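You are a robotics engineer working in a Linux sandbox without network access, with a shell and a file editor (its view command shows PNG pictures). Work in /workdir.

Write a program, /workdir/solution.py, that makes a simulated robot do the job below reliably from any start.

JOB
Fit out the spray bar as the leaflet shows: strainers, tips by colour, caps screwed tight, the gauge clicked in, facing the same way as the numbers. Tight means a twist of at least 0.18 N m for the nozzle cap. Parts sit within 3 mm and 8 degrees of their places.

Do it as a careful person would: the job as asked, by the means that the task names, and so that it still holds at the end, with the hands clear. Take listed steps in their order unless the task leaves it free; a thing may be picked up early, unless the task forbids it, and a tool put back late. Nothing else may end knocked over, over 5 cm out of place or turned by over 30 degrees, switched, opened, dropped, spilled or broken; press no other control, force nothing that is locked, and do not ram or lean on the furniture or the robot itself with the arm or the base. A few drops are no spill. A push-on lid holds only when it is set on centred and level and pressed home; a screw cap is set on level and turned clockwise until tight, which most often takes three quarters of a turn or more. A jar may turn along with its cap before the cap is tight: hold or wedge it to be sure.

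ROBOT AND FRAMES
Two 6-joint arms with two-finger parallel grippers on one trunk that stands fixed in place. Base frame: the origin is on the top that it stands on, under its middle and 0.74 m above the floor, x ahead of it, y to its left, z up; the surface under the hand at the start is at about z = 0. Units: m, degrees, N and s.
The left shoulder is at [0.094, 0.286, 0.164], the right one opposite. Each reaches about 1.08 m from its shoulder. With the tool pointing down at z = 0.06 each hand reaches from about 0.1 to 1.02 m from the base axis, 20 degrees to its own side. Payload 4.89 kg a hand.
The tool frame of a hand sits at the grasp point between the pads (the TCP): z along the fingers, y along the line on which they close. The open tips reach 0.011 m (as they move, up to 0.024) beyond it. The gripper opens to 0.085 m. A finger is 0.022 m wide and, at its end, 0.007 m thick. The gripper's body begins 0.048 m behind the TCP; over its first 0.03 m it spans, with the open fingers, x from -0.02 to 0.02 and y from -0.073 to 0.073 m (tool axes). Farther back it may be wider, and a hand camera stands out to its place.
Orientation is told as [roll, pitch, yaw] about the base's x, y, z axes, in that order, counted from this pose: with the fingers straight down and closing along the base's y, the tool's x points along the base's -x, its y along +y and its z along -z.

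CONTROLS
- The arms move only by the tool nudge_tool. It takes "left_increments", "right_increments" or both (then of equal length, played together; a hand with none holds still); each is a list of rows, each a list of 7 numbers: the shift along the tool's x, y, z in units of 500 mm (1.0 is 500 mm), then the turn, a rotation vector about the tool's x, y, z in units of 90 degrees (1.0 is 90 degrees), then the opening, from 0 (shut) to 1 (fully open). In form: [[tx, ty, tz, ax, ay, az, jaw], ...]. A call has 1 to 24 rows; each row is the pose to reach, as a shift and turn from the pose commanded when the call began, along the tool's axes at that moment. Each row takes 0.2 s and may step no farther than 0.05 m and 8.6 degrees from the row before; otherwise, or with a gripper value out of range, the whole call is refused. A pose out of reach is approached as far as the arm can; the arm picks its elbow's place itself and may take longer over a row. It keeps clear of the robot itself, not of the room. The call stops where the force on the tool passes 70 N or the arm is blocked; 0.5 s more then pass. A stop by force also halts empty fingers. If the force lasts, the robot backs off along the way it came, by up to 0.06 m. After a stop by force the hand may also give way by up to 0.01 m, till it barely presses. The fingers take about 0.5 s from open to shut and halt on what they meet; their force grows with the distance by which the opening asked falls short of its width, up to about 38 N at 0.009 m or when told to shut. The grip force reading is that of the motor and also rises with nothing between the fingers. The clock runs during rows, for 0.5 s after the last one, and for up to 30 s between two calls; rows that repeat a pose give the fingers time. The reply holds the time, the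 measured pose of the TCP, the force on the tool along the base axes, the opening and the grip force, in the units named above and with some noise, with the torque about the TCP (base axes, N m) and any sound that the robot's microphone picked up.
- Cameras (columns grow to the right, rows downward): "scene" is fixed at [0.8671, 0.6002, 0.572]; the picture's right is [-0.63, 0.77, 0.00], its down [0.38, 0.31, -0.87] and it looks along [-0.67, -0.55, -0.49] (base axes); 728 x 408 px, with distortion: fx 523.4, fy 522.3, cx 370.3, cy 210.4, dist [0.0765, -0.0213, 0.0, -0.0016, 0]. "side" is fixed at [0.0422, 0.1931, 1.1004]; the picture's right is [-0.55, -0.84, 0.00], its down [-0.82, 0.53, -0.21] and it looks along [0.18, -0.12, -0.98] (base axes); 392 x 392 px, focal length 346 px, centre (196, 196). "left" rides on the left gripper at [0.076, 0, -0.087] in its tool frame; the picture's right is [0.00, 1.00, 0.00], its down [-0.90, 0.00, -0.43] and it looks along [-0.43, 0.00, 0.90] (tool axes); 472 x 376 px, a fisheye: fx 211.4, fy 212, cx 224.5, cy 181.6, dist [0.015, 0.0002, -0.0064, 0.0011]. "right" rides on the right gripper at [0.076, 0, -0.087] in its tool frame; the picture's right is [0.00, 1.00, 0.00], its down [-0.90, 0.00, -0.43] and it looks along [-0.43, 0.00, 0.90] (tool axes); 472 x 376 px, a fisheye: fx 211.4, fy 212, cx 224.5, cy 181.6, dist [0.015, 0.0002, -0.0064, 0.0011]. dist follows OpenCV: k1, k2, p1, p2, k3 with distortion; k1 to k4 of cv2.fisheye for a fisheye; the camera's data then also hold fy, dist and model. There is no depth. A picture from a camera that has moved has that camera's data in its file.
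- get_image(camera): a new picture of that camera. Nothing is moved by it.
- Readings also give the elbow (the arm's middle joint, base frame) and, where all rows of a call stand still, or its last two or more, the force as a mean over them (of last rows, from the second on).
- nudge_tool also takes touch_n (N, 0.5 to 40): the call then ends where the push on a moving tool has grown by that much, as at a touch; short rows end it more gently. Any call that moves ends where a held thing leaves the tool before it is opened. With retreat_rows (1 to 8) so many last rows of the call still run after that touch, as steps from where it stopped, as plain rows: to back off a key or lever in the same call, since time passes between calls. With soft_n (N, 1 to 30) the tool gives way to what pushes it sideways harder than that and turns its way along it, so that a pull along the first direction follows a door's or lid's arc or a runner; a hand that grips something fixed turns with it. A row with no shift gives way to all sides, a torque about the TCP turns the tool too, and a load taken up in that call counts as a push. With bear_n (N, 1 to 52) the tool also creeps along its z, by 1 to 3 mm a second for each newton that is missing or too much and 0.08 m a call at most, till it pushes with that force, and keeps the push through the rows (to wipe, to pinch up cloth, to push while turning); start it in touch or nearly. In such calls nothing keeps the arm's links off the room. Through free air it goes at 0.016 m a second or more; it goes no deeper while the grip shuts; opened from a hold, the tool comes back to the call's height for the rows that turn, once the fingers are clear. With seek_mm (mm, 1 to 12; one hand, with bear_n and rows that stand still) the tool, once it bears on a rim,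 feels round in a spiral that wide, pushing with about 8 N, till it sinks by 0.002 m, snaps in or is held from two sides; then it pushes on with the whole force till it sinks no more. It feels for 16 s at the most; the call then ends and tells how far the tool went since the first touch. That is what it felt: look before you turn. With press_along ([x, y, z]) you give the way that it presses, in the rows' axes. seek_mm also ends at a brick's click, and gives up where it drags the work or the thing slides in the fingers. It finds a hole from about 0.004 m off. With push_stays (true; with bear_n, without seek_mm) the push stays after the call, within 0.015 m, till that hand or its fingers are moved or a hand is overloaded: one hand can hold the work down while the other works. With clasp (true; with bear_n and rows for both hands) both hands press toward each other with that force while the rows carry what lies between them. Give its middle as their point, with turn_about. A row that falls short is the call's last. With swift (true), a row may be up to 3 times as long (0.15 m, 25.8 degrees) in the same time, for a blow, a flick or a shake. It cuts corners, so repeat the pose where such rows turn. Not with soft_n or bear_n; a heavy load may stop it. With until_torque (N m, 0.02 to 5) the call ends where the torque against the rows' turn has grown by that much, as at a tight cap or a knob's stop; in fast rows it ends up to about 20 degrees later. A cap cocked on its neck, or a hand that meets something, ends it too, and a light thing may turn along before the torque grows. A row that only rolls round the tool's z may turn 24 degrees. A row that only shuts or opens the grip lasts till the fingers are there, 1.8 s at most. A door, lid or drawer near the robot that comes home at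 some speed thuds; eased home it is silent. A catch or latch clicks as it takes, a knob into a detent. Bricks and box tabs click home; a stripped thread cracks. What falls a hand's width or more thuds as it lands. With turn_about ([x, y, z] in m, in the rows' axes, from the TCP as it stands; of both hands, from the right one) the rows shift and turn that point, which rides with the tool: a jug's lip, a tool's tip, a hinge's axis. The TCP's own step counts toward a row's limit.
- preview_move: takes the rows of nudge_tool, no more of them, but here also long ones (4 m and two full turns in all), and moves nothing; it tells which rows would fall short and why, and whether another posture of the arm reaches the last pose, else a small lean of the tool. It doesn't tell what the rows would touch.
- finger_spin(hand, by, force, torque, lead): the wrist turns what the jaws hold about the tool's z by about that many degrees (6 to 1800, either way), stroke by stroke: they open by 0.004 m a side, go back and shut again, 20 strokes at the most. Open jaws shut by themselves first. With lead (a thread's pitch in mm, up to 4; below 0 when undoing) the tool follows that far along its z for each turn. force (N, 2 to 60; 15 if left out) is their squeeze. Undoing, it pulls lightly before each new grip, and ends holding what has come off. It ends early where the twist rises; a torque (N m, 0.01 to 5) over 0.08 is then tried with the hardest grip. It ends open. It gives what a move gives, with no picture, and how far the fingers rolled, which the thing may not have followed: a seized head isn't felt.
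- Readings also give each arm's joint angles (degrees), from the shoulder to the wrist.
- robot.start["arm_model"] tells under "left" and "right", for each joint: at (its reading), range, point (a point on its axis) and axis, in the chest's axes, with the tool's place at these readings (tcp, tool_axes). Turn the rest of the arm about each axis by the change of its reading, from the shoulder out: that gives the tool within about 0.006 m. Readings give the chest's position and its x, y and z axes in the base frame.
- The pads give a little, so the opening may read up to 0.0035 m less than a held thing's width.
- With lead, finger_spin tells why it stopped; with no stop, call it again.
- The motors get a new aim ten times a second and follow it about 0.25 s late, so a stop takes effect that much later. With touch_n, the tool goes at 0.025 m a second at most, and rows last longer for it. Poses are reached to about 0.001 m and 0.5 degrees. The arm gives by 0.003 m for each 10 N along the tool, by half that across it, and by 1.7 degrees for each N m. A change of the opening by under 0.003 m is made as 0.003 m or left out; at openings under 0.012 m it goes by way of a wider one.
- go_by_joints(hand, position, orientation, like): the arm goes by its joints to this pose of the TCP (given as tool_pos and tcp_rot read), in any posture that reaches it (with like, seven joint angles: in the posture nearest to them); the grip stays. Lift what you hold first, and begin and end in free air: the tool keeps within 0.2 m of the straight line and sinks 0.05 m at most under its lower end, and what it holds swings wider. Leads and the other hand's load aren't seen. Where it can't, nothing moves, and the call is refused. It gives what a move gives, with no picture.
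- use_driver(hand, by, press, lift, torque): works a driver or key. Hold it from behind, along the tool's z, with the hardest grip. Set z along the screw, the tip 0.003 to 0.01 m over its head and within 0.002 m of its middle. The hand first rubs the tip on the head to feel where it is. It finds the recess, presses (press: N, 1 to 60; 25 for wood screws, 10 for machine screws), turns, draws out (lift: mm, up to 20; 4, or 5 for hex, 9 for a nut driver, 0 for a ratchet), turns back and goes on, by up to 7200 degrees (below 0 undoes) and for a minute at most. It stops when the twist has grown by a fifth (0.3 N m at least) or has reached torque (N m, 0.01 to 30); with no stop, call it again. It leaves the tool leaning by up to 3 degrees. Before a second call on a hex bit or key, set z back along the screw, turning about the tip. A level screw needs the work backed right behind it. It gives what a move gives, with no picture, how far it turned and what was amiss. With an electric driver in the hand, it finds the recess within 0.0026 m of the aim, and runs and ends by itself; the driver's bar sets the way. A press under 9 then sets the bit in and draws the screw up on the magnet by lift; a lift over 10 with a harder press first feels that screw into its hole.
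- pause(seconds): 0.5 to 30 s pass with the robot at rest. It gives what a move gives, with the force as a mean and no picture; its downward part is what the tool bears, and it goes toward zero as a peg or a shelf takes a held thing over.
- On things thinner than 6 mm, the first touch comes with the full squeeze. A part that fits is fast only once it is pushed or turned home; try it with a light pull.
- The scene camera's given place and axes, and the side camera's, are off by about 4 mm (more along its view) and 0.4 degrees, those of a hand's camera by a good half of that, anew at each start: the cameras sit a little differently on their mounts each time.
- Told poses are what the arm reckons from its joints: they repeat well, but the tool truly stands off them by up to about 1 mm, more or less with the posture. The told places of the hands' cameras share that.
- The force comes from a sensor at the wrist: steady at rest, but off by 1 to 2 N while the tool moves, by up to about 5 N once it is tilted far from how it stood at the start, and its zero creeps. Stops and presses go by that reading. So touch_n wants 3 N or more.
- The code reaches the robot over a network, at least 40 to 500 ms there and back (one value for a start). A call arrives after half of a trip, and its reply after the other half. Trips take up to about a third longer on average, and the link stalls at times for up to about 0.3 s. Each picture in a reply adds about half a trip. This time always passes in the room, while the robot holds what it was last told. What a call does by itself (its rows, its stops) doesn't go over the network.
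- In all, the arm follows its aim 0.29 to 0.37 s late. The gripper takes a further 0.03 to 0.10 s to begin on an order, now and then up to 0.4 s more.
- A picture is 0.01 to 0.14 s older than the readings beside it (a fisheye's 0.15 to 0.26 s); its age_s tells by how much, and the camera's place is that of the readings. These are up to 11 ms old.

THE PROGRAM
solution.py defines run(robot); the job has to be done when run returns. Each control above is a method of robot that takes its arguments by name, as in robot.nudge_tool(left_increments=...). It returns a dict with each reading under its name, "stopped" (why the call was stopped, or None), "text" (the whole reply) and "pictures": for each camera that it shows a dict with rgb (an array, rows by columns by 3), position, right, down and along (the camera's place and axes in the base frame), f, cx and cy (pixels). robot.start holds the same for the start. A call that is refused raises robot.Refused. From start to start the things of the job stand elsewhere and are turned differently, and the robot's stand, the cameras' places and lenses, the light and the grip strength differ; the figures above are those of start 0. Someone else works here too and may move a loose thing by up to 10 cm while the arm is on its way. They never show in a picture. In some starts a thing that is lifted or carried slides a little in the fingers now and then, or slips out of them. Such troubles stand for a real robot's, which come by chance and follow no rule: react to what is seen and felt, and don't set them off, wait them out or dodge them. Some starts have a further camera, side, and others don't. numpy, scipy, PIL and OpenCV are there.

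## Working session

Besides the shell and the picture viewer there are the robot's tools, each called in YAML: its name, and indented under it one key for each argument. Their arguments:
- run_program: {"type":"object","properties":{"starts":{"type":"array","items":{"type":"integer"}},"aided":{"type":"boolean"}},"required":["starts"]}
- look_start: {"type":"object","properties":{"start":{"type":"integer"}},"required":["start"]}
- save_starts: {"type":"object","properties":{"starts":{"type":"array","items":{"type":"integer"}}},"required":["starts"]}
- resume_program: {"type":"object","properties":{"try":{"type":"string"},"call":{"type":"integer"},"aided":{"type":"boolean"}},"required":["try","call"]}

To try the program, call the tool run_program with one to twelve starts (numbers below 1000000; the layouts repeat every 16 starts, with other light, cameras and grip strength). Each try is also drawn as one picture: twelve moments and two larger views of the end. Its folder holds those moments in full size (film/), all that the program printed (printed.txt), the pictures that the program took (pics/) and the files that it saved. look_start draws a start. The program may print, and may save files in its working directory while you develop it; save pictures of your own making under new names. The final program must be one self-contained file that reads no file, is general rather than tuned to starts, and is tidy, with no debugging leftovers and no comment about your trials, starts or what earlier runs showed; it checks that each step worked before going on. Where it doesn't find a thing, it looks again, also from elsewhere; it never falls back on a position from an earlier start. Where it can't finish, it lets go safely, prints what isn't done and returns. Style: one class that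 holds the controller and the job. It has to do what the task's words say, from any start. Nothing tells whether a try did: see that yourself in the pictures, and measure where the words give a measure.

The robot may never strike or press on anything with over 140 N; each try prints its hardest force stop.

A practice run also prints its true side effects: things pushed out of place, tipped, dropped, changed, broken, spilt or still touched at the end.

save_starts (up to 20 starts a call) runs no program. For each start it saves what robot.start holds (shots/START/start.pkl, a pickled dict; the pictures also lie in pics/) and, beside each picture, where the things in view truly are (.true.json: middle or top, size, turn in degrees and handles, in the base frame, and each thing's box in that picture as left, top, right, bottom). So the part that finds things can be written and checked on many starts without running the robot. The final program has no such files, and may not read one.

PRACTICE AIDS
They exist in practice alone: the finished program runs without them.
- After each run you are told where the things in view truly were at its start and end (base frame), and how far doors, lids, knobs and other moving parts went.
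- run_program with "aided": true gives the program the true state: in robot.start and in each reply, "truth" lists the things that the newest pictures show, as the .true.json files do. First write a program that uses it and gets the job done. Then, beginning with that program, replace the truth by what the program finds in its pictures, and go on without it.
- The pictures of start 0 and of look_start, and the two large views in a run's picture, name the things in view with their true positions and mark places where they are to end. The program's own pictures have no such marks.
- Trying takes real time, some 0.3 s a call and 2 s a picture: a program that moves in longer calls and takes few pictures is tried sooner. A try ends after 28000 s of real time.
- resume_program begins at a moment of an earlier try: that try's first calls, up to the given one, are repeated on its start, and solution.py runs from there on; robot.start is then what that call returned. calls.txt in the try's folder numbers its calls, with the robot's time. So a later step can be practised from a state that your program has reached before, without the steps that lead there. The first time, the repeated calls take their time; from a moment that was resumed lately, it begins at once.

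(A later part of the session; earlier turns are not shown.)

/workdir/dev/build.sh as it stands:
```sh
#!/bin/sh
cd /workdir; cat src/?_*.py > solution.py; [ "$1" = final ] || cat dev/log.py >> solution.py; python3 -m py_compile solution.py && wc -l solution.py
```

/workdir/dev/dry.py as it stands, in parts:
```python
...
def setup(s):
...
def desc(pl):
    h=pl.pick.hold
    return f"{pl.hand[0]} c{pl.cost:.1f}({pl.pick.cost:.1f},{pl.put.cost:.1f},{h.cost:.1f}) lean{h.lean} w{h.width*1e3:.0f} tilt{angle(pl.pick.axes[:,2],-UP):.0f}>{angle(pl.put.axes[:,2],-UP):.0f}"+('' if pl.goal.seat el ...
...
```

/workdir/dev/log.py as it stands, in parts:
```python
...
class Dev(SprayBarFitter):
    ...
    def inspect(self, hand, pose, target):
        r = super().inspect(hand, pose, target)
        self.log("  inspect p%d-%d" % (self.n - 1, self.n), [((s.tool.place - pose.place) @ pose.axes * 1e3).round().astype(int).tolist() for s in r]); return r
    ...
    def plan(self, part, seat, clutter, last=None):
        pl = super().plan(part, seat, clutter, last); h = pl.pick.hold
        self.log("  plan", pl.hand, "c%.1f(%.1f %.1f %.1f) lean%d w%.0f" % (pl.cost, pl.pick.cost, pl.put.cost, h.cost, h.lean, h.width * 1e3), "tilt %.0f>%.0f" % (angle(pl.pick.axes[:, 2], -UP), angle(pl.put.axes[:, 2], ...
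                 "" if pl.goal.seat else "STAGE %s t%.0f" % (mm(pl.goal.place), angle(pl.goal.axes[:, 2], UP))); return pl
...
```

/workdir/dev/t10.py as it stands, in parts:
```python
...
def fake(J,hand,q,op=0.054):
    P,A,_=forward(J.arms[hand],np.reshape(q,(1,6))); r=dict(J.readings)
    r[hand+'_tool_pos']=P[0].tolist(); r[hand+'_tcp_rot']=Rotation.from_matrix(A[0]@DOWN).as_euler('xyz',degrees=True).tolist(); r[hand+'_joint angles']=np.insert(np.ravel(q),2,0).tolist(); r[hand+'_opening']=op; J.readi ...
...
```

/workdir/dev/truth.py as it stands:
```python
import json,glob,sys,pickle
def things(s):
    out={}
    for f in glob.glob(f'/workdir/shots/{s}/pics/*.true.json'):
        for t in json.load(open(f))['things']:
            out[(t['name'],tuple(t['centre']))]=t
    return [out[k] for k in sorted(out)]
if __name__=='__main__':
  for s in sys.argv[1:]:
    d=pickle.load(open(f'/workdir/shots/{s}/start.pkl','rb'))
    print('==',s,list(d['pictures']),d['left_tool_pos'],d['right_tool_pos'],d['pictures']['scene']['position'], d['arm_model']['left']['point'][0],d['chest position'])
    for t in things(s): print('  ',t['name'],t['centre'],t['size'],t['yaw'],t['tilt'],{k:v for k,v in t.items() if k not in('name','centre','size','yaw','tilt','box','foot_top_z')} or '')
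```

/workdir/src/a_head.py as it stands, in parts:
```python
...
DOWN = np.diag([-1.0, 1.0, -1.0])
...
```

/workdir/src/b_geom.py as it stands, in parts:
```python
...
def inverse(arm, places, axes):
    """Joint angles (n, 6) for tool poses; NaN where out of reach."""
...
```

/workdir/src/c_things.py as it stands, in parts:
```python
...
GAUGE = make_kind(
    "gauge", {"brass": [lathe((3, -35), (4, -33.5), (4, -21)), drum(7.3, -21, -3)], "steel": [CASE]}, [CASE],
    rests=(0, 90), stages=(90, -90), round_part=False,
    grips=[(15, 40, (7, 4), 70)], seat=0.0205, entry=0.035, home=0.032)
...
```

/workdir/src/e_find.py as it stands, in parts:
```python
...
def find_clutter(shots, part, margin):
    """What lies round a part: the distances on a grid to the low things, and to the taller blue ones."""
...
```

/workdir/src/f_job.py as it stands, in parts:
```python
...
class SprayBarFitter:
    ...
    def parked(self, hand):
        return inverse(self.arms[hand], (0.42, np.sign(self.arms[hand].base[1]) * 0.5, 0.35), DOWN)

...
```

```bash
cd /workdir && sed -n 271,520p src/f_job.py; cat dev/log.py; cat dev/t10.py
```

```text
                photos.append(self.photograph(hand))
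        return photos

    def find_fixtures(self):
        """Calibrate the cameras on the pads, and find the leaflet and the bar."""
        for hand in HANDS:
            place = self.tool(hand).place
            self.slide(hand, place + UP * max(0.35 - place[2], 0))
        photos = []
        for viewpoints in VIEWPOINTS:
            photos += self.sweep(viewpoints)
            for hand in HANDS:
                fits = [camera_offset(self.develop(photo), photo.tool, photo.opening) for photo in photos if photo.side == hand]
                offsets, matches = map(np.array, zip(*fits))
                self.eyes[hand] = self.eyes[hand] + offsets[matches > 0.85 * matches.max()].mean(0)
            shots = [self.develop(photo) for photo in photos]
            leaflet, bar = find_leaflet(shots), find_bar(shots)
            if leaflet.match > 0.25 and bar.match > 0.2:
                break
        else:
            raise RuntimeError("the spray bar or its leaflet isn't found")
        self.fixtures = [solid(placed(LEAFLET * [1.1, 1.05, 1.05] - X * 0.008, leaflet))] + [solid(placed(b, bar)) for b in BAR_BOXES]
        for along in (*NECK_PLACES, 0):
            place = placed(np.array([0, along, NECK_TOP]), bar)
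            self.seats.append(Record(place=place, axes=bar.axes @ turn(UP, 180), top=None, spheres=np.array([[*(place - UP * 0.008), 0.0135]])))
        self.floor = 0.035
        self.take_stock(photos)

    def take_stock(self, photos):
        """List the loose parts that are still needed."""
        self.overview, self.loose = [self.develop(photo) for photo in photos], []
        for kind in KINDS[::-1]:
            count = sum(wanted is kind for wanted, _ in self.steps)
            spots = find_spots(self.overview, kind.paint, kind.radius, 0.016, count + 3) if count else []
            found = [locate(self.overview, kind, spot, kind.rests[:1 if kind.round else 2])
                     for spot in spots if not self.claimed(spot, self.phantoms + self.loose)]
            self.loose += sorted(found, key=lambda part: -part.match)[:count]

    @staticmethod
    def claimed(spot, parts):
        return any(norm((placed(part.kind.middle, part) - spot)[:2]) < 0.015 for part in parts)

    def find_again(self, shots, part):
        """Set a part's pose right from close pictures; it may have been moved. Tells how far it was off."""
        kind, middle = part.kind, placed(part.kind.middle, part)
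        others = [other for other in self.loose if other is not part and other.kind is kind]
        spots = find_spots(shots, kind.paint, kind.radius, max(middle[2], 0.012), 5, middle - 0.13, middle + 0.13)
        for spot in sorted([middle, *spots], key=lambda spot: (spot is middle, norm(spot - middle))):
            seen = locate(shots, kind, spot, kind.rests)
            if seen.match > SURE and not self.claimed(placed(kind.middle, seen), others):
                off = norm(seen.place - part.place)
                part.place, part.axes = seen.place, seen.axes
                if kind is GAUGE:
                    face_dial(shots, part)
                return off
        self.loose = [other for other in self.loose if other is not part]
        self.phantoms.append(part)
        raise RuntimeError(f"the {kind.name} isn't where it was seen")

    def find_seat(self, shots, seat):
        """The middle of the top of a neck or of the socket, going by what is uppermost on it."""
        if seat.top:
            seen = find_upright(shots, seat.top.mounted, seat.place + UP * seat.top.seat, 0.0007)
            place, clear = seen.place - UP * seat.top.seat, seen.match > SURE
        elif seat is self.seats[4]:
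            seen = find_upright(shots, SOCKET, seat.place, 0.0007)
            place, clear = seen.place, seen.match > SURE
        else:
            place, match = find_rim(shots, seat.place)
            clear = match > 0.1
        if not clear or norm(place - seat.place) > 0.008:
            raise RuntimeError("the place on the bar doesn't look as it should")
        return place

    # ------------------------------------------------------------ handling

    def fetch(self, part, seat):
        """Look closely at a part and lift it; returns the plan that it was taken for."""
        plan = self.plan(part, seat, find_clutter(self.overview, part, 0.006))
        for _ in range(4):
            last = plan
            self.park(OTHER[plan.hand])
            self.jaws[plan.hand] = plan.pick.hold.width + 2 * PLAY
            shots = self.inspect(plan.hand, plan.pick, part.place)
            off = self.find_again(shots, part)
            plan = self.plan(part, seat, find_clutter(shots, part, 0.002), last)
            if off < 0.025 and plan.hand == last.hand and norm(rotation_vector(plan.pick.axes.T @ last.pick.axes)) < 35:
                break
        else:
            raise RuntimeError(f"the {part.kind.name} isn't seen clearly")
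        self.close_on(plan.hand, plan.pick)
        self.loose = [other for other in self.loose if other is not part]
        self.held[plan.hand] = plan.pick.hold
        self.slide(plan.hand, plan.pick.place + UP * APPROACH, step=0.012)
        return plan

    def close_on(self, hand, pick):
        """Bring the fingers round a part and shut them."""
        self.jaws[hand] = pick.hold.width + 2 * PLAY
        self.travel(hand, pick.place + way_out(pick.axes) * APPROACH, pick.axes)
        self.slide(hand, pick.place, pick.axes, step=0.003, touch=6)
        if norm(self.tool(hand).place - pick.place) > 0.0025:
            raise RuntimeError(f"the fingers met something on their way to the {pick.hold.kind.name}")
        self.grip(hand, 0)
        if not -0.0035 < self.opening(hand) - pick.hold.width < 0.0025:
            raise RuntimeError(f"the fingers missed the {pick.hold.kind.name}")

    def let_go(self, hand):
        """Open the fingers and draw them out of the way."""
        self.held[hand] = None
        self.grip(hand, self.opening(hand) + 2 * PLAY)
        tool = self.tool(hand)
        self.slide(hand, tool.place + way_out(tool.axes) * APPROACH, step=0.012)

    def aim(self, hand, goal, like):
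        """The pose of the tool that has the held part at its goal."""
        puts = self.rate(hand, goal, [self.held[hand]], goal.seat, like=like)
        if not puts:
            raise RuntimeError(f"the {goal.kind.name} can't be put in place as it is held")
        return puts[0]

    def lower(self, hand, goal, like, aside=0.0):
        """Look at the held part and its goal, and lower it till it touches; returns how far above the goal it stopped."""
        kind, seat = goal.kind, goal.seat
        put = self.aim(hand, goal, like)
        rise = UP * (kind.entry - kind.seat if seat else 0.01)
        shots = self.inspect(hand, Record(place=put.place + rise, axes=put.axes), goal.place)
        self.held[hand] = find_held(shots, self.held[hand])
        if seat:
            goal.place = self.find_seat(shots, seat) + UP * kind.seat
        put = self.aim(hand, goal, put.axes)
        place = put.place + aside * unit(np.cross(put.axes[:, 1], UP))
        self.travel(hand, place + rise + UP * 0.025, put.axes)
        self.slide(hand, place + rise + UP * 0.003, put.axes)
        self.slide(hand, place - UP * 0.002, put.axes, step=0.0012, touch=5)
        return self.tool(hand).place[2] - place[2]

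    def set_aside(self, hand, goal=None, like=None):
        """Set the held part down on a free spot of the table."""
        hold = self.held[hand]
        goal = goal or next((stage for stage in self.stages(hold.kind) if self.rate(hand, stage, [hold])), None)
        if not goal:
            raise RuntimeError(f"there is nowhere to set the {hold.kind.name} down")
        self.lower(hand, goal, like)
        self.let_go(hand)
        self.loose.insert(0, goal)

    def mount(self, hand, goal, like):
        """Put the held part on its seat, and see that it is there."""
        kind, seat = goal.kind, goal.seat
        for aside in (0, 0.001, -0.001):
            short = self.lower(hand, goal, like, aside)
            if short < kind.home - kind.seat and (kind is not GAUGE or self.click_home(hand, short)):
                break
            self.slide(hand, self.tool(hand).place + UP * (kind.entry - kind.seat - short + 0.025), step=0.005)
        else:
            raise RuntimeError(f"the {kind.name} doesn't go in")
        tool = self.tool(hand)
        self.let_go(hand)
        if kind is CAP:
            self.tighten(hand, goal)
        elif kind is not GAUGE:
            self.check_seated(hand, tool, goal)
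        seat.top = kind
        seat.spheres = np.vstack([seat.spheres, carried(kind.spheres, goal.place, goal.axes)])

    def check_seated(self, hand, pose, goal):
        """Look whether a part sits upright on its seat; returns where its middle is."""
        seen = find_upright(self.inspect(hand, pose, goal.place), goal.kind.mounted, goal.place, 0.003)
        if seen.match < SURE or norm(seen.place - goal.place) > 0.003:
            raise RuntimeError(f"the {goal.kind.name} isn't seated")
        return seen.place

    def click_home(self, hand, short):
        """Push the gauge down into its socket; tells whether it has clicked in."""
        start = self.tool(hand).place
        self.slide(hand, start - UP * (short + 0.009), step=0.0009, touch=27)
        return "snap" in self.readings["text"] or start[2] - self.tool(hand).place[2] > short - 0.001

    def tighten(self, hand, goal):
        """Screw down a cap that is set on its neck."""
        holds = [hold for hold in self.holds[CAP.name] if hold.lean == 0 and hold.cost == 0]
        picks = self.rate(hand, goal, holds, goal.seat, like=self.tool(hand).axes)
        if not picks:
            raise RuntimeError("the cap is out of reach from above")
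        pick = picks[0]
        pick.place = pick.place + (self.check_seated(hand, pick, goal) - goal.place) * [1, 1, 0]
        self.close_on(hand, pick)
        for _ in range(3):
            if "torque asked" in (self.call(hand, "finger_spin", hand=hand, by=720, force=20, torque=CAP_TORQUE, lead=1.5) or ""):
                break
        else:
            raise RuntimeError("the cap doesn't get tight")
        self.jaws[hand] = self.opening(hand)
        self.let_go(hand)

    def back_off(self):
        """After a setback: set down what is held, and draw the hands up."""
        for hand in HANDS:
            if self.held[hand]:
                self.slide(hand, self.tool(hand).place + UP * 0.03)
                self.set_aside(hand)
            elif self.tool(hand).place[2] < 0.13:
                self.let_go(hand)

    # ------------------------------------------------------------ the job

    def attempt(self, kind, seat, number):
        """Take a part one step on; tells whether it is now on its seat."""
        if not any(part.kind is kind for part in self.loose):
            self.take_stock(self.sweep(sum(VIEWPOINTS[:1 + min(number // 2, 1)], ())))
        part = next((part for part in self.loose if part.kind is kind), None)
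        if not part:
            raise RuntimeError(f"no {kind.name} is found")
        plan = self.fetch(part, seat)
        if plan.goal.seat:
            self.mount(plan.hand, plan.goal, plan.put.axes)
        else:
            self.set_aside(plan.hand, plan.goal, plan.put.axes)
        return plan.goal.seat is not None

    def fit(self, kind, seat):
        for number in range(10):
            try:
                self.back_off() if number else None
                if self.attempt(kind, seat, number):
                    return
            except (RuntimeError, self.robot.Refused) as setback:
                self.setback(setback)
        raise RuntimeError(f"the {kind.name} could not be fitted")

    def setback(self, why):
        print("Trying again:", why)

    def run(self):
        try:
            self.find_fixtures()
            while self.steps:
                kind, neck = self.steps[0]
                self.fit(kind, self.seats[neck])
                self.steps.pop(0)
        except (RuntimeError, self.robot.Refused) as failure:
            print(f"Stopped: {failure}. Not done:", ", ".join(f"{kind.name} {neck + 1}" for kind, neck in self.steps))
        for hand in HANDS:
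            self.park(hand)


def run(robot):
    SprayBarFitter(robot).run()


# ======== development logging (not part of the final program)
import pickle, time, traceback, sys
LOG = open("log.txt", "w")
def mm(v): return "(" + " ".join("%.1f" % x for x in np.asarray(v) * 1e3) + ")"
class Dev(SprayBarFitter):
    def __init__(self, robot):
        self.n = 0; self.truth = []; self.t0 = time.time(); self.calls = 0; self.brief = []
        outer = self
        class Spy:
            start = robot.start; Refused = robot.Refused
            def __getattr__(s, name):
                def f(**k):
                    r = getattr(robot, name)(**k); outer.calls += 1
                    if name == "get_image":
                        t = r.get("truth"); outer.truth = (t if isinstance(t, list) else t["things"]) if t else []
                    else:
                        extra = [l for l in r["text"].split("\n") if not l.startswith(("left_", "right_", "chest", "clock", "stopped", "left joints", "right joints")) and l.strip()]
                        h = k.get("hand") or ("left" if "left_increments" in k else "right")
                        if extra or r["stopped"]: outer.log("    >", (r["stopped"] or "")[:110], "|".join(extra)[:200], "F", r[h + "_wrist_force"], "op", r[h + "_opening"])
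                    return r
                return f
        super().__init__(Spy())
        g = globals()
        def wrap(name, after):
            f = ORIG[name]
            def w(*a, **k):
                r = f(*a, **k); after(r, *a, **k); return r
            g[name] = w
        wrap("locate", lambda p, shots, kind, spot, tilts: len(shots) == 2 and self.log("  locate", kind.name, mm(p.place), "t%.0f h%.0f m%.2f" % (angle(p.axes[:, 2], UP), np.degrees(np.arctan2(p.axes[1, 2], p.axes[0, 2])), p.match), self.true(kind, p.place)))
        wrap("find_held", self.after_held)
        wrap("find_rim", lambda r, shots, guess: self.log("  rim", mm(r[0]), "m%.2f" % r[1], "d", mm(r[0] - guess)))
        wrap("find_upright", lambda p, shots, kind, place, rise: self.log("  upright", kind.name, mm(p.place), "m%.2f" % p.match, "d", mm(p.place - place), self.true(kind, p.place) if kind is not SOCKET else ""))
        wrap("face_dial", lambda r, shots, g: self.log("  dial", g.axes[:, 0].round(2), g.sure))
    def log(self, *a):
        print("%5.0f c%d" % (self.readings["clock"], self.calls), *a, file=LOG, flush=True)
    def nearest(self, kind, place):
        T = [t for t in self.truth if t["name"] in ("nozzle strainer", "spray tip", "nozzle cap", "pressure gauge") and t["name"][-3:] == kind.name[-3:]]
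        return min(T, key=lambda t: norm(np.array(t["centre"]) - place), default=None)
    def true(self, kind, place):
        t = self.nearest(kind, place)
        return "" if not t else "TRUE-est %s t%d y%d" % (mm(np.array(t["centre"]) - place), t["tilt"], t["yaw"])
    def after_held(self, new, shots, old):
        tool = shots[-1].tool; p = placed(new.place, tool); t = self.nearest(new.kind, p)
        self.log("  held d", mm(new.place - old.place), "turn", rotation_vector(new.axes @ old.axes.T).round(1), "m%.2f" % new.match, "tilt %.1f" % angle(tool.axes @ new.axes[:, 2], UP),
                 "" if not t else "TRUE-old(tool) %s t%d y%d" % (mm((np.array(t["centre"]) - tool.place) @ tool.axes - old.place), t["tilt"], t["yaw"]))
    def photograph(self, hand):
        p = super().photograph(hand); self.n += 1; p.number = self.n
        hold = p.hold and {**vars(p.hold), "kind": p.hold.kind.name}
        pickle.dump(dict(vars(p), hold=hold, rgb=cv2.imencode(".png", p.rgb)[1], truth=self.truth, eye=self.eyes[hand], lens=(self.lenses[hand].focal, self.lenses[hand].centre, self.lenses[hand].bend),
                         fixtures=self.fixtures, seats=[(s.place, s.spheres) for s in self.seats]), open("p%03d.pk" % self.n, "wb"))
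        return p
    def inspect(self, hand, pose, target):
        r = super().inspect(hand, pose, target)
        self.log("  inspect p%d-%d" % (self.n - 1, self.n), [((s.tool.place - pose.place) @ pose.axes * 1e3).round().astype(int).tolist() for s in r]); return r
    def take_stock(self, photos):
        super().take_stock(photos)
        self.log("stock p%d" % self.n, "eyes", [mm(self.eyes[h] - CAMERA_EYE) for h in HANDS], "socket", mm(self.seats[4].place), " ".join("%s%s%.2f" % (p.kind.name[:3], (p.place[:2] * 1e3).astype(int).tolist(), p.match) for p in self.loose))
    def plan(self, part, seat, clutter, last=None):
        pl = super().plan(part, seat, clutter, last); h = pl.pick.hold
        self.log("  plan", pl.hand, "c%.1f(%.1f %.1f %.1f) lean%d w%.0f" % (pl.cost, pl.pick.cost, pl.put.cost, h.cost, h.lean, h.width * 1e3), "tilt %.0f>%.0f" % (angle(pl.pick.axes[:, 2], -UP), angle(pl.put.axes[:, 2], -UP)),
                 "" if pl.goal.seat else "STAGE %s t%.0f" % (mm(pl.goal.place), angle(pl.goal.axes[:, 2], UP))); return pl
    def close_on(self, hand, pick):
        try: super().close_on(hand, pick)
        finally: self.log("  closed op %.1f" % (self.opening(hand) * 1e3), "off", mm(self.tool(hand).place - pick.place))
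    def lower(self, hand, goal, *a, **k):
        r = super().lower(hand, goal, *a, **k); self.log("  lowered short %.1f" % (r * 1e3), "F", self.readings[hand + "_wrist_force"]); return r
    def click_home(self, hand, *a):
        z = self.tool(hand).place[2]; r = super().click_home(hand, *a); self.log("  click", r, "went %.1f" % ((z - self.tool(hand).place[2]) * 1e3)); return r
    def attempt(self, kind, seat, number):
        self.log("==", kind.name, [s is seat for s in self.seats].index(True) + 1, "try", number, "real %.0f" % (time.time() - self.t0))
        return super().attempt(kind, seat, number)
    def setback(self, why):
        self.log("!! SETBACK", str(why)[:200]); self.brief.append(str(why)[:60])
ORIG = {n: globals()[n] for n in ("locate", "find_held", "find_rim", "find_upright", "face_dial")}
def run(robot):
    job = Dev(robot)
    try: job.run()
    except Exception: job.log(traceback.format_exc()); print(traceback.format_exc()[-600:])
    job.log("END real %.0f" % (time.time() - job.t0), "left", len(job.steps)); print("left", len(job.steps), "setbacks", len(job.brief))
exec(open('/workdir/dev/dry.py').read().split("if __name__")[0])
def fake(J,hand,q,op=0.054):
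    P,A,_=forward(J.arms[hand],np.reshape(q,(1,6))); r=dict(J.readings)
    r[hand+'_tool_pos']=P[0].tolist(); r[hand+'_tcp_rot']=Rotation.from_matrix(A[0]@DOWN).as_euler('xyz',degrees=True).tolist(); r[hand+'_joint angles']=np.insert(np.ravel(q),2,0).tolist(); r[hand+'_opening']=op; J.readings=r
if __name__=='__main__':
    J=setup(1); G=[p for p in J.loose if p.kind is GAUGE][0]; J.loose=[G]
    fake(J,'left',J.parked('left')); fake(J,'right',inverse(J.arms['right'],[0.3,-0.06,0.14],DOWN))
    def follow(hand,places,axes,touch=None):
        q=inverse(J.arms[hand],places[-1],axes[-1]); print('follow',len(places),q.round(),J.room(hand,q).round(4)); fake(J,hand,q)
    J.follow=follow; J.photograph=lambda h:None; J.develop=lambda p:None
    pl=J.plan(G,J.seats[4],find_clutter(J.overview,G,0.006)); print(desc(pl),inverse(J.arms['right'],pl.pick.place,pl.pick.axes).round())
    J.inspect('right',pl.pick,G.place)
```

```bash
cd /workdir && export OMP_NUM_THREADS=1 && dev/build.sh && cat dev/dry.py && cat dev/rep.py dev/offl.py && python3 dev/t10.py 2>&1 | tail -20
```

```text
1352 solution.py
exec(open('/workdir/dev/offl.py').read())
from truth import things
def truth_part(t):
    n=t['name']; kind={'nozzle strainer':STRAINER,'spray tip':TIPS['red'],'nozzle cap':CAP,'pressure gauge':GAUGE}.get(n)
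    if not kind: return None
    tl=t['tilt'] if t['tilt']>3 else 0
    ax=turn(UP,t['yaw']-90)@turn(Y,tl)
    if kind is GAUGE and tl==0: ax=turn(UP,t['yaw']-90)
    c=np.array(t['centre'],float); c[2]=max(c[2]-0.0005,stand_height(kind,ax))
    return Record(kind=kind,place=c,axes=ax,tilt=tl)
def setup(s):
    offs,lf,bar=pickle.load(open(f'data/s{s}/scene.pk','rb'))
    shots=[mk(ld(f'data/s{s}/{h}{k}.pkl'),h,offs[h]) for h in HANDS for k in (0,1)]
    bar=find_bar(shots)
    J=SprayBarFitter(Record(start=st)); J.floor=0.035
    J.overview=[mk(ld(f'data/s{s}/{h}{k}.pkl'),h,offs[h],scene_solids(lf,bar)) for h in HANDS for k in (0,1)]
    J.fixtures=[solid(placed(LEAFLET*[1.1,1.05,1.05]-X*0.008,lf))]+[solid(placed(b,bar)) for b in BAR_BOXES]
    for y in NECK_PLACES+(0,):
        p=placed(np.array([0,y,NECK_TOP]),bar); J.seats.append(Record(place=p,axes=bar.axes@turn(UP,180),spheres=np.array([[*(p-UP*0.008),0.0135]])))
    J.loose=[p for p in map(truth_part,things(s)) if p]
    if s==6:
        for p in J.loose:
            if p.kind is GAUGE: p.axes=p.axes@turn(UP,180)
    return J
def desc(pl):
    h=pl.pick.hold
    return f"{pl.hand[0]} c{pl.cost:.1f}({pl.pick.cost:.1f},{pl.put.cost:.1f},{h.cost:.1f}) lean{h.lean} w{h.width*1e3:.0f} tilt{angle(pl.pick.axes[:,2],-UP):.0f}>{angle(pl.put.axes[:,2],-UP):.0f}"+('' if pl.goal.seat else f" STAGE {pl.goal.place.round(2)} t{angle(pl.goal.axes[:,2],UP):.0f}")
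if __name__=='__main__':
  for s in map(int,sys.argv[1:]):
    t0=time.time(); J=setup(s); print('==',s,'setup %.1f'%(time.time()-t0),J.seats[4].place.round(3),J.free_spots()[:,:2].round(2).tolist()); t0=time.time(); n={}
    for kind in (STRAINER,TIPS['red'],CAP,GAUGE):
        for i,p in enumerate([p for p in J.loose if p.kind is kind]):
            seat=J.seats[4 if kind is GAUGE else i]; t1=time.time()
            try:
                pl=J.plan(p,seat,find_clutter(J.overview,p,0.004)); d=desc(pl)
                if pl.cost>2.5 or kind is GAUGE: print('  ',kind.name,(p.place*1e3).round().astype(int),p.tilt,d,'%.1fs'%(time.time()-t1))
            except RuntimeError as e: print('  FAIL',kind.name,p.place,p.tilt,e)
            J.loose=[q for q in J.loose if q is not p]; seat.spheres=np.vstack([seat.spheres,carried(kind.spheres,seat.place+UP*kind.seat,np.eye(3))])
    print('   t',round(time.time()-t0,1))
exec(open('/workdir/dev/offl.py').read())
import re
KN={k.name:k for k in KINDS}
_J=SprayBarFitter.__new__(SprayBarFitter); _lens={}
def shot(run,n,hold='same'):
    d=pickle.load(open(f'/workdir/runs/{run}/p{n:03d}.pk','rb')); rgb=cv2.imdecode(d['rgb'],1)
    f,c,b=d['lens']; key=(run,d['side'])
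    if key not in _lens: _lens[key]=make_lens(dict(rgb=rgb,f=f[0],fy=f[1],cx=c[0],cy=c[1],dist=b[:-1][::-1]))
    _J.lenses={d['side']:_lens[key]}; _J.eyes={d['side']:d['eye']}; _J.fixtures=d['fixtures']; _J.seats=[Record(place=p,spheres=s) for p,s in d['seats']]
    h=d['hold'] and Record(**{**d['hold'],'kind':KN[d['hold']['kind']]})
    s=_J.develop(Record(side=d['side'],rgb=rgb,tool=d['tool'],opening=d['opening'],body=d['body'],hold=h)); s.truth=d['truth']; s.seats=_J.seats
    return s
def truth_of(s,kind,place):
    T=[t for t in s.truth if t['name'] in ("nozzle strainer","spray tip","nozzle cap","pressure gauge") and t['name'][-3:]==kind.name[-3:]]
    return min(T,key=lambda t:norm(np.array(t['centre'])-place),default=None)
def inhand(s):
    return Record(kind=s.hold.kind,place=placed(s.hold.place,s.tool),axes=s.tool.axes@s.hold.axes)
def events(run,word):
    L=open(f'/workdir/runs/{run}/log.txt').read().split('\n'); out=[]; n=None
    for l in L:
        m=re.search(r'inspect p(\d+)-',l)
        if m: n=int(m[1])
        if word in l: out.append((n,l))
    return out
exec(open('/workdir/dev/load.py').read())
st=pickle.load(open('/workdir/shots/0/start.pkl','rb'))
ARMS={h:read_arm(st['arm_model'][h],np.array(st['chest position'])) for h in HANDS}
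LENS=make_lens(st['pictures']['left'])
def tool_of(last,h): return Record(place=np.array(last[h+'_tool_pos']),axes=Rotation.from_euler('xyz',last[h+'_tcp_rot'],degrees=True).as_matrix()@DOWN)
def mk(p,h,off=np.zeros(3),solids=()):
    last=p['last']; tool=tool_of(last,h); op=last[h+'_opening']
    lens=make_lens(p)
    shot=Record(lens=lens,eye=placed(CAMERA_EYE+off,tool),axes=tool.axes@CAMERA_AXES,tool=tool,opening=op,rgb=p['rgb'])
    shot.sight=(lens.sight@shot.axes.T).astype(np.float32)
    hs=hand_spheres(op).copy(); hs[:,:3]=placed(hs[:,:3],tool)
    shot.hand=lens.outside|np.isfinite(np.min([solid_distance(shot,solid(placed(c,tool))) for c in gripper_pieces(op)],0))
    sp=[POST+[0,0,0,0.02]]
    for k in HANDS:
        t=tool_of(last,k); g=arm_spheres(ARMS[k],inverse(ARMS[k],t.place,t.axes),hand_spheres(last[k+'_opening']))
        sp+=[x[0] for x in (g[1:] if k==h else g)]
    shot.depth=np.min([sphere_distance(shot,np.vstack(sp))]+[solid_distance(shot,s) for s in solids],0)
    g=shot.eye[:2]-shot.sight[...,:2]*(shot.eye[2]/np.minimum(shot.sight[...,2:],-1e-3))
    table=((g>TABLE_LOW)&(g<TABLE_HIGH)).all(-1)&~shot.hand&np.isinf(shot.depth)
    shot.layers=split_layers(p['rgb'],np.median(p['rgb'][table],0).astype(np.float32))
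    return shot
def ld(f): return pickle.load(open(f,'rb'))
def draw(shot,pts,im=None,col=(0,255,255),sc=1):
    if im is None: im=cv2.resize(shot.rgb[:,:,::-1],None,fx=sc,fy=sc,interpolation=cv2.INTER_CUBIC)
    for u,v in project(shot,np.reshape(pts,(-1,3))): cv2.circle(im,(int(((u+.5)*sc-.5)*16),int(((v+.5)*sc-.5)*16)),10,col,-1,cv2.LINE_AA,4)
    return im

def scene_solids(lf,bar):
    return [solid(placed(LEAFLET*[1.1,1.05,1.05]-X*0.008,lf))]+[solid(placed(b,bar)) for b in BAR_BOXES]+[solid(placed(drum(12,50,76)+Y*y,bar)) for y in NECK_PLACES+(0,)]
def panel(shot,kind,part,half=None,n=200):
    c=project(shot,part.place); r=int((kind.reach+0.008)/norm(part.place-shot.eye)*212*1.15)+2
    x0,y0=int(c[0])-r,int(c[1])-r; sc=n/(2*r)
    M=np.array([[sc,0,-(x0-.5)*sc-.5],[0,sc,-(y0-.5)*sc-.5]])
    im=cv2.warpAffine(shot.rgb[:,:,::-1].copy(),M,(n,n),flags=cv2.INTER_CUBIC)
    al=np.zeros(shot.rgb.shape,np.uint8)
    for i,pn in enumerate(kind.paints): al[...,1+i]=shot.layers[pn]*255
    al[...,0]=shot.hand*160+np.isfinite(shot.depth)*90
    al=cv2.warpAffine(al,M,(n,n),flags=cv2.INTER_LINEAR)
    for pn,pieces in kind.paints.items():
        for pc in pieces:
            uv=project(shot,placed(pc,part))@M[:,:2].T+M[:,2]; h=cv2.convexHull((uv*16).astype(np.int32))
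            cv2.polylines(al,[h],True,(255,255,255),1,cv2.LINE_AA,4)
    return np.hstack([im,al])
OFF0={'left':np.array([-2.1,2.5,3.0])*MM,'right':np.array([-0.9,-1.2,3.9])*MM}
r c3.9(1.4,2.3,0.3) lean-60 w40 tilt30>60 [[ 10.  20. 122. 130. 118. 114.]]
follow 17 [[ 13.  10. 122. 119. 117. 117.]] [0.0138]
Traceback (most recent call last):
  File "/workdir/dev/t10.py", line 12, in <module>
    J.inspect('right',pl.pick,G.place)
    ~~~~~~~~~^^^^^^^^^^^^^^^^^^^^^^^^^
  File "<string>", line 1011, in inspect
  File "<string>", line 850, in travel
RuntimeError: the right hand finds no clear way
```

```bash
cd /workdir && ls runs; cut -c1-210 runs/011_start0/log.txt | head -150
```

```text
002_start0
003_start0
004_start0
005_start9
006_start0
007_start0
008_start0
009_start0
009_start1
009_start2
009_start3
009_start4
009_start5
009_start6
009_start7
010_start10
010_start11
010_start12
010_start13
010_start14
010_start15
010_start8
010_start9
011_start0
011_start1
011_start8
   21 c12 stock p4 eyes ['(-2.1 2.7 2.8)', '(-0.8 -1.3 3.8)'] socket (300.0 -172.9 74.5) gau[449, -82]0.97 cap[200, -385]0.97 cap[182, -168]0.97 cap[277, -344]0.94 cap[259, -403]0.94 gre[419, 238]0.82 yel[320, 
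   21 c12 == strainer 1 try 0 real 40
   21 c12   plan left c0.4(0.3 0.1 0.0) lean10 w21 tilt 10>10 
   38 c16   inspect p5-6 [[-12, -41, -58], [-13, 40, -60]]
   38 c16   locate strainer (395.9 355.9 12.0) t0 h0 m0.95 TRUE-est (0.1 0.1 0.0) t0 y11
   38 c16   plan left c0.4(0.3 0.1 0.0) lean10 w21 tilt 10>10 
   47 c19   closed op 20.0 off (-0.2 0.0 -0.0)
   55 c24   inspect p7-8 [[-14, 40, -59], [-12, -60, -60]]
   55 c24   held d (-1.1 -0.1 -0.7) turn [-0.   0.6 -0. ] m0.98 tilt 0.8 TRUE-old(tool) (0.2 -0.5 0.1) t0 y-79
   55 c24   rim (300.2 85.2 74.3) m0.60 d (0.2 1.1 -0.2)
   59 c27     > stopped in row 18 (left hand): the force on the tool changed by as much as was asked; the commanded pose now l  F [-0.8, -0.9, 0.7] op 0.02
   63 c27   lowered short 5.3 F [-0.8, -0.9, 0.7]
   70 c33   inspect p9-10 [[-14, -40, -60], [-13, 40, -60]]
   70 c33   upright mounted strainer (299.6 84.9 65.5) m0.95 d (-0.7 -0.2 -0.2) TRUE-est (0.4 0.1 0.5) t0 y-76
   70 c33 == strainer 2 try 0 real 108
   70 c33   plan left c0.7(0.4 0.3 0.0) lean20 w21 tilt 20>20 
   76 c37   inspect p11-12 [[-11, 39, -60], [-12, -40, -59]]
   76 c37   locate strainer (155.9 131.2 12.0) t0 h0 m0.95 TRUE-est (0.1 -0.2 0.0) t0 y176
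   76 c37   plan left c0.7(0.4 0.3 0.0) lean20 w21 tilt 20>20 
   85 c40   closed op 20.5 off (0.1 0.2 -0.3)
   93 c45   inspect p13-14 [[-11, -60, -59], [-12, 40, -59]]
   93 c45   held d (-1.1 -0.0 -0.3) turn [-0.1 -1.4 -0.1] m0.92 tilt 1.5 TRUE-old(tool) (0.6 -0.5 -0.5) t0 y71
   93 c45   rim (300.2 19.8 74.3) m0.50 d (0.2 0.7 -0.2)
   97 c48     > stopped in row 9 (left hand): the force on the tool changed by as much as was asked; the commanded pose now li  F [-1.1, 0.5, -0.2] op 0.0205
  100 c48   lowered short 17.1 F [-1.1, 0.5, -0.2]
  106 c53   inspect p15-16 [[-11, 40, -60], [-12, -60, -58]]
  106 c53   held d (-0.3 0.0 0.2) turn [-0.1 -1.3 -0. ] m0.90 tilt 1.0 TRUE-old(tool) (1.3 0.5 0.1) t2 y71
  106 c53   rim (300.0 20.1 74.5) m0.51 d (0.0 1.0 0.0)
  110 c56     > stopped in row 21 (left hand): the force on the tool changed by as much as was asked; the commanded pose now l  F [-0.7, 0.6, 0.6] op 0.0205
  115 c56   lowered short 3.5 F [-0.7, 0.6, 0.6]
  122 c62   inspect p17-18 [[-11, -40, -60], [-11, 41, -59]]
  122 c62   upright mounted strainer (299.9 20.8 63.2) m0.94 d (-0.1 0.7 -2.6) TRUE-est (0.1 -0.8 2.8) t0 y71
  122 c62 == strainer 3 try 0 real 184
  122 c62   plan left c1.7(1.1 0.6 0.0) lean30 w21 tilt 30>30 
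  130 c66   inspect p19-20 [[-11, -39, -58], [-10, 40, -58]]
  130 c66   locate strainer (181.9 233.6 12.0) t0 h0 m0.94 TRUE-est (0.1 0.4 0.0) t0 y30
  130 c66   plan left c1.7(1.1 0.6 0.0) lean30 w21 tilt 30>30 
  139 c69   closed op 20.0 off (-0.2 -0.3 0.3)
  149 c75   inspect p21-22 [[-10, -60, -58], [-9, 40, -58]]
  149 c75   held d (0.0 -0.1 0.4) turn [0.1 1.3 0.1] m0.87 tilt 1.3 TRUE-old(tool) (0.2 0.2 0.6) t0 y-105
  149 c75   rim (300.2 -44.9 74.7) m0.52 d (0.2 1.0 0.2)
  153 c78     > stopped in row 20 (left hand): the force on the tool changed by as much as was asked; the commanded pose now l  F [-0.5, 0.6, 0.0] op 0.02
  158 c78   lowered short 4.2 F [-0.5, 0.6, 0.0]
  165 c84   inspect p23-24 [[-10, -40, -58], [-11, 40, -59]]
  165 c84   upright mounted strainer (300.4 -44.8 63.8) m0.94 d (0.2 0.1 -2.3) TRUE-est (-0.4 -0.2 2.2) t0 y-105
  165 c84 == strainer 4 try 0 real 238
  165 c84   plan left c3.9(2.7 1.2 0.0) lean-40 w21 tilt 40>40 
  182 c90   inspect p25-26 [[-21, 40, -58], [-22, -40, -58]]
  182 c90   locate strainer (184.5 381.4 12.0) t0 h0 m0.96 TRUE-est (0.5 -0.4 -0.0) t0 y-31
  182 c90   plan left c4.0(2.7 1.2 0.0) lean-40 w21 tilt 40>40 
  190 c93   closed op 20.0 off (0.7 -0.5 -0.1)
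  202 c99   inspect p27-28 [[-22, 40, -58], [-21, -40, -57]]
  202 c99   held d (-2.0 0.2 0.5) turn [-0.1 -0.9  0.1] m0.94 tilt 1.0 TRUE-old(tool) (-0.5 -0.2 0.4) t0 y149
  202 c99   rim (299.8 -110.2 73.6) m0.50 d (-0.2 0.8 -0.9)
  206 c102     > stopped in row 7 (left hand): the force on the tool changed by as much as was asked; the commanded pose now li  F [1.1, 0.2, -1.7] op 0.02
  208 c102   lowered short 19.0 F [1.1, 0.2, -1.7]
  214 c107   inspect p29-30 [[-22, -40, -57], [-21, 40, -57]]
  214 c107   held d (-0.4 -0.2 0.7) turn [ 0.2  0.3 -0.1] m0.94 tilt 0.4 TRUE-old(tool) (2.5 0.0 -0.4) t1 y149
  214 c107   rim (300.1 -110.0 73.8) m0.51 d (0.1 1.0 -0.7)
  218 c110     > stopped in row 18 (left hand): the force on the tool changed by as much as was asked; the commanded pose now l  F [0.6, -0.6, -0.2] op 0.02
  222 c110   lowered short 6.9 F [0.6, -0.6, -0.2]
  229 c116   inspect p31-32 [[-21, 39, -58], [-21, -39, -58]]
  229 c116   upright mounted strainer (299.9 -110.0 65.8) m0.96 d (-0.2 -0.0 0.7) TRUE-est (0.1 0.0 0.2) t0 y150
  229 c116 == red tip 1 try 0 real 314
  229 c116   plan left c0.6(0.6 0.1 0.0) lean10 w13 tilt 10>10 
  236 c120   inspect p33-34 [[-14, -40, -61], [-13, 40, -60]]
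  236 c120   locate red tip (344.8 270.9 11.9) t180 h180 m0.97 TRUE-est (0.2 0.1 6.1) t0 y-90
  236 c120   plan left c8.6(7.3 0.3 1.0) lean-120 w21 tilt 60>12 STAGE (410.0 120.0 9.1) t108
  243 c124   inspect p35-36 [[16, 41, -67], [-7, -40, -85]]
  243 c124   locate red tip (344.7 270.5 18.1) t0 h0 m0.99 TRUE-est (0.3 0.5 -0.1) t0 y-90
  243 c124   plan left c2.2(2.2 0.1 0.0) lean10 w13 tilt 10>10 
  250 c128   inspect p37-38 [[-13, 40, -61], [-13, -40, -59]]
  250 c128   locate red tip (344.8 271.0 11.9) t180 h-180 m0.97 TRUE-est (0.2 -0.0 6.1) t0 y-90
  250 c128   plan left c8.6(7.3 0.3 1.0) lean-120 w21 tilt 60>12 STAGE (410.0 120.0 9.1) t108
  257 c132   inspect p39-40 [[-6, -40, -85], [15, 40, -67]]
  257 c132   locate red tip (344.6 270.5 18.1) t0 h0 m0.99 TRUE-est (0.4 0.5 -0.1) t0 y-90
  257 c132   plan left c2.2(2.2 0.1 0.0) lean10 w13 tilt 10>10 
  257 c132 !! SETBACK the red tip isn't seen clearly
  262 c134 == red tip 1 try 1 real 351
  262 c134   plan left c0.6(0.5 0.1 0.0) lean10 w13 tilt 10>10 
  267 c138   inspect p41-42 [[-13, 40, -60], [-13, -40, -60]]
  267 c138   locate red tip (344.5 271.0 11.9) t180 h-180 m0.97 TRUE-est (0.5 -0.0 6.1) t0 y-90
  267 c138   plan left c8.6(7.4 0.3 1.0) lean-120 w21 tilt 60>12 STAGE (410.0 120.0 9.1) t108
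  274 c142   inspect p43-44 [[-7, -40, -85], [16, 40, -68]]
  274 c142   locate red tip (344.8 270.5 18.1) t0 h0 m0.98 TRUE-est (0.2 0.5 -0.1) t0 y-90
  274 c142   plan left c2.2(2.1 0.1 0.0) lean10 w13 tilt 10>10 
  281 c146   inspect p45-46 [[-13, 41, -59], [-13, -40, -60]]
  281 c146   locate red tip (345.2 270.7 18.0) t0 h0 m0.97 TRUE-est (-0.2 0.3 -0.0) t0 y-90
  281 c146   plan left c0.8(0.7 0.1 0.0) lean10 w13 tilt 10>10 
  289 c149   closed op 13.1 off (-0.4 0.4 -0.2)
  295 c154   inspect p47-48 [[-14, 40, -60], [-13, -40, -60]]
  295 c154   held d (-1.6 0.2 -0.5) turn [-0.2 -2.9 -0. ] m0.93 tilt 2.9 TRUE-old(tool) (0.2 -0.2 -0.4) t0 y-60
  295 c154   upright mounted strainer (299.7 84.6 65.2) m0.94 d (-0.2 0.5 -0.6) TRUE-est (0.3 0.4 0.8) t0 y-76
  299 c157     > stopped in row 5 (left hand): the force on the tool changed by as much as was asked; the commanded pose now li  F [-0.7, -0.5, 1.3] op 0.0131
  301 c157   lowered short 6.7 F [-0.7, -0.5, 1.3]
  307 c162   inspect p49-50 [[-13, -40, -60], [-13, 40, -60]]
  307 c162   held d (0.0 0.1 0.3) turn [-0.1 -0.9 -0. ] m0.95 tilt 0.9 TRUE-old(tool) (1.4 -0.5 1.0) t3 y-60
  307 c162   upright mounted strainer (299.7 84.5 65.1) m0.94 d (-0.3 0.5 -0.7) TRUE-est (0.3 0.5 0.9) t0 y-76
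  311 c165     > stopped in row 9 (left hand): the force on the tool changed by as much as was asked; the commanded pose now li  F [0.1, -0.2, 1.8] op 0.0131
  313 c165   lowered short 1.1 F [0.1, -0.2, 1.8]
  321 c171   inspect p51-52 [[-13, -40, -59], [-12, 40, -60]]
  321 c171   upright mounted tip (300.3 84.0 83.0) m0.97 d (0.6 -0.5 -0.1) TRUE-est (-0.3 -0.0 1.0) t0 y-61
  321 c171 == yellow tip 2 try 0 real 426
  321 c171   plan left c1.9(0.9 0.3 0.8) lean20 w13 tilt 20>20 
  327 c175   inspect p53-54 [[-11, -39, -60], [-12, 39, -59]]
  327 c175   locate yellow tip (321.5 422.1 9.0) t108 h102 m0.96 TRUE-est (-0.5 -0.1 -0.0) t108 y70
  327 c175   plan left c6.4(5.5 0.6 0.3) lean-50 w21 tilt 58>9 STAGE (410.0 120.0 11.4) t41
  335 c179   inspect p55-56 [[-6, -40, -86], [15, 40, -69]]
  335 c179   locate yellow tip (321.8 422.1 9.1) t108 h102 m0.94 TRUE-est (-0.8 -0.1 -0.1) t108 y70
  335 c179   plan left c4.9(4.0 0.6 0.3) lean-50 w21 tilt 58>9 STAGE (410.0 120.0 11.4) t41
  343 c182   closed op 20.0 off (0.6 0.4 -0.3)
  352 c187   inspect p57-58 [[-16, 39, -59], [-16, -41, -60]]
  352 c187   held d (-1.1 -0.0 0.4) turn [ 0.   1.2 -0.1] m0.92 tilt 42.2 TRUE-old(tool) (0.6 0.7 -0.3) t42 y-75
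  359 c190   lowered short -0.3 F [-0.5, 0.3, 3.8]
  366 c194 == yellow tip 2 try 1 real 482
  366 c194   plan left c1.2(1.1 0.1 0.0) lean-10 w13 tilt 31>10 
  371 c198   inspect p59-60 [[-9, -40, -59], [-10, 40, -58]]
  371 c198   locate yellow tip (410.4 119.3 11.4) t41 h91 m0.96 TRUE-est (-0.4 -0.3 -0.4) t41 y-75
  371 c198   plan left c1.2(1.1 0.1 0.0) lean-10 w13 tilt 31>10 
  379 c201   closed op 12.9 off (0.3 0.3 0.6)
  394 c208   inspect p61-62 [[-16, -40, -59], [-17, 40, -60]]
  394 c208   held d (-0.7 -0.0 -0.2) turn [0.  0.3 0. ] m0.95 tilt 0.2 TRUE-old(tool) (0.1 0.0 0.9) t1 y25
  394 c208   upright mounted strainer (300.2 20.7 65.6) m0.98 d (0.2 1.6 -0.2) TRUE-est (-0.2 -0.7 0.4) t0 y71
  398 c211     > stopped in row 10 (left hand): the force on the tool changed by as much as was asked; the commanded pose now l  F [-0.3, -0.9, 1.0] op 0.0129
  400 c211   lowered short 1.7 F [-0.3, -0.9, 1.0]
  408 c217   inspect p63-64 [[-16, -40, -59], [-17, 40, -60]]
  408 c217   upright mounted tip (300.5 20.9 84.0) m0.95 d (0.3 0.3 0.5) TRUE-est (0.5 0.1 -0.0) t0 y25
  408 c217 == green tip 3 try 0 real 538
  408 c217   plan left c0.1(0.1 0.1 0.0) lean10 w13 tilt 10>10 
  418 c222   inspect p65-66 [[-14, -40, -61], [-13, 40, -60]]
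  418 c222   locate green tip (419.6 238.7 12.0) t0 h0 m0.97 TRUE-est (0.4 0.3 0.0) t0 y71
  418 c222   plan left c0.1(0.1 0.1 0.0) lean10 w13 tilt 10>10 
  426 c225   closed op 12.9 off (0.4 0.3 0.2)
  439 c231   inspect p67-68 [[-13, -40, -60], [-14, 41, -60]]
  439 c231   held d (-0.7 0.0 -0.2) turn [-0.  -1.3 -0. ] m0.96 tilt 1.2 TRUE-old(tool) (0.7 -0.1 0.6) t1 y-139
  439 c231   upright mounted strainer (300.1 -44.7 65.4) m0.93 d (0.2 1.3 -0.4) TRUE-est (-0.1 -0.3 0.6) t0 y-105
  443 c234     > stopped in row 10 (left hand): the force on the tool changed by as much as was asked; the commanded pose now l  F [0.2, -0.3, 0.5] op 0.0129
  446 c234   lowered short 1.1 F [0.2, -0.3, 0.5]
  453 c240   inspect p69-70 [[-13, -40, -60], [-12, 40, -59]]
  453 c240   upright mounted tip (300.9 -44.4 82.1) m0.91 d (0.7 0.3 -1.3) TRUE-est (0.1 -0.6 1.9) t0 y-139
  453 c240 == red tip 4 try 0 real 596
  453 c240   plan left c0.0(0.0 0.0 0.0) lean0 w13 tilt 0>0 
  463 c245   inspect p71-72 [[-16, -40, -60], [-15, 40, -60]]
  463 c245   locate red tip (495.3 237.0 12.1) t0 h0 m0.97 TRUE-est (-0.3 -0.0 -0.1) t0 y176
  463 c245   plan left c0.0(0.0 0.0 0.0) lean0 w13 tilt 0>0 
  472 c248   closed op 12.9 off (0.3 -0.3 -0.4)
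  482 c254   inspect p73-74 [[-14, -41, -61], [-15, 40, -60]]
  482 c254   held d (-0.6 -0.0 -0.3) turn [ 0.  -0.9 -0. ] m0.96 tilt 0.8 TRUE-old(tool) (-0.0 0.2 -0.2) t0 y26
  482 c254   upright mounted strainer (300.0 -109.3 65.5) m0.96 d (-0.0 1.6 -0.3) TRUE-est (0.0 -0.7 0.5) t0 y150
  486 c257     > stopped in row 10 (left hand): the force on the tool changed by as much as was asked; the commanded pose now l  F [-0.4, -0.4, 1.1] op 0.0129
```

```bash
cd /workdir && export OMP_NUM_THREADS=1 && cat > dev/t11.py <<'EOF'
exec(open('/workdir/dev/t10.py').read().split("if __name__")[0].replace("exec(open('/workdir/dev/dry.py').read().split(\"","").split("def fake")[0]*0+open('/workdir/dev/dry.py').read().split("if __name__")[0])
exec("def fake"+open('/workdir/dev/t10.py').read().split("def fake")[1].split("if __name__")[0])
J=setup(1); G=[p for p in J.loose if p.kind is GAUGE][0]; J.loose=[G]
fake(J,'left',J.parked('left')); fake(J,'right',inverse(J.arms['right'],[0.3,-0.06,0.14],DOWN))
def follow(hand,places,axes,touch=None):
    q=inverse(J.arms[hand],places[-1],axes[-1]); print('follow',len(places),q.round(),J.room(hand,q).round(4)); fake(J,hand,q)
J.follow=follow; J.photograph=lambda h:None; J.develop=lambda p:None
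pl=J.plan(G,J.seats[4],find_clutter(J.overview,G,0.006)); print(desc(pl),G.place)
R=J.room
def room(h,j):
    r=R(h,j)
    if len(j)>1 and len(j)<100: print('  room',len(j),r[0].round(4),r[-1].round(4),r.min().round(4),r.argmin(),j[0].round(),j[-1].round())
    return r
J.room=room
try: J.inspect('right',pl.pick,G.place)
except RuntimeError as e: print(e)
EOF
python3 dev/t11.py | head -30
```

```text
r c3.9(1.4,2.3,0.3) lean-60 w40 tilt30>60 [ 0.488 -0.341  0.011]
  room 45 0.0323 0.0138 0.0138 44 [ 38.  -3. 125. 122.  90.  38.] [ 13.  10. 122. 119. 117. 117.]
follow 17 [[ 13.  10. 122. 119. 117. 117.]] [0.0138]
  room 9 0.0138 0.0023 -0.0116 2 [ 13.  10. 122. 119. 117. 117.] [  9.  20. 110. 118. 118. 113.]
  room 18 0.0138 0.0023 -0.01 4 [ 13.  10. 122. 119. 117. 117.] [  9.  20. 110. 118. 118. 113.]
  room 18 0.0138 0.0023 -0.0098 13 [ 13.  10. 122. 119. 117. 117.] [  9.  20. 110. 118. 118. 113.]
  room 27 0.0138 0.0023 -0.0062 14 [ 13.  10. 122. 119. 117. 117.] [  9.  20. 110. 118. 118. 113.]
  room 24 0.0138 0.0023 -0.016 19 [ 13.  10. 122. 119. 117. 117.] [  9.  20. 110. 118. 118. 113.]
  room 33 0.0138 0.0023 -0.0111 20 [ 13.  10. 122. 119. 117. 117.] [  9.  20. 110. 118. 118. 113.]
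  room 24 0.0138 0.0023 -0.0192 16 [ 13.  10. 122. 119. 117. 117.] [  9.  20. 110. 118. 118. 113.]
  room 33 0.0138 0.0023 -0.0192 25 [ 13.  10. 122. 119. 117. 117.] [  9.  20. 110. 118. 118. 113.]
  room 33 0.0138 0.0023 -0.0192 25 [ 13.  10. 122. 119. 117. 117.] [  9.  20. 110. 118. 118. 113.]
  room 39 0.0138 0.0023 -0.0206 34 [ 13.  10. 122. 119. 117. 117.] [  9.  20. 110. 118. 118. 113.]
  room 48 0.0138 0.0023 -0.0127 35 [ 13.  10. 122. 119. 117. 117.] [  9.  20. 110. 118. 118. 113.]
  room 45 0.0138 0.0023 -0.0192 37 [ 13.  10. 122. 119. 117. 117.] [  9.  20. 110. 118. 118. 113.]
  room 39 0.0138 0.0023 -0.0214 31 [ 13.  10. 122. 119. 117. 117.] [  9.  20. 110. 118. 118. 113.]
  room 48 0.0138 0.0023 -0.0214 40 [ 13.  10. 122. 119. 117. 117.] [  9.  20. 110. 118. 118. 113.]
  room 45 0.0138 0.0023 -0.0214 37 [ 13.  10. 122. 119. 117. 117.] [  9.  20. 110. 118. 118. 113.]
  room 51 0.0138 0.0023 -0.0214 43 [ 13.  10. 122. 119. 117. 117.] [  9.  20. 110. 118. 118. 113.]
  room 54 0.0138 0.0023 -0.0125 49 [ 13.  10. 122. 119. 117. 117.] [  9.  20. 110. 118. 118. 113.]
  room 60 0.0138 0.0023 -0.0125 55 [ 13.  10. 122. 119. 117. 117.] [  9.  20. 110. 118. 118. 113.]
  room 63 0.0138 0.0023 -0.0073 50 [ 13.  10. 122. 119. 117. 117.] [  9.  20. 110. 118. 118. 113.]
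  room 69 0.0138 0.0023 -0.0073 56 [ 13.  10. 122. 119. 117. 117.] [  9.  20. 110. 118. 118. 113.]
  room 60 0.0138 0.0023 -0.0125 55 [ 13.  10. 122. 119. 117. 117.] [  9.  20. 110. 118. 118. 113.]
  room 69 0.0138 0.0023 -0.0073 56 [ 13.  10. 122. 119. 117. 117.] [  9.  20. 110. 118. 118. 113.]
  room 60 0.0138 0.0023 -0.0192 52 [ 13.  10. 122. 119. 117. 117.] [  9.  20. 110. 118. 118. 113.]
  room 66 0.0138 0.0023 -0.0192 58 [ 13.  10. 122. 119. 117. 117.] [  9.  20. 110. 118. 118. 113.]
  room 66 0.0138 0.0023 -0.0192 58 [ 13.  10. 122. 119. 117. 117.] [  9.  20. 110. 118. 118. 113.]
  room 66 0.0138 0.0023 -0.0125 61 [ 13.  10. 122. 119. 117. 117.] [  9.  20. 110. 118. 118. 113.]
  room 75 0.0138 0.0023 -0.0073 62 [ 13.  10. 122. 119. 117. 117.] [  9.  20. 110. 118. 118. 113.]
```

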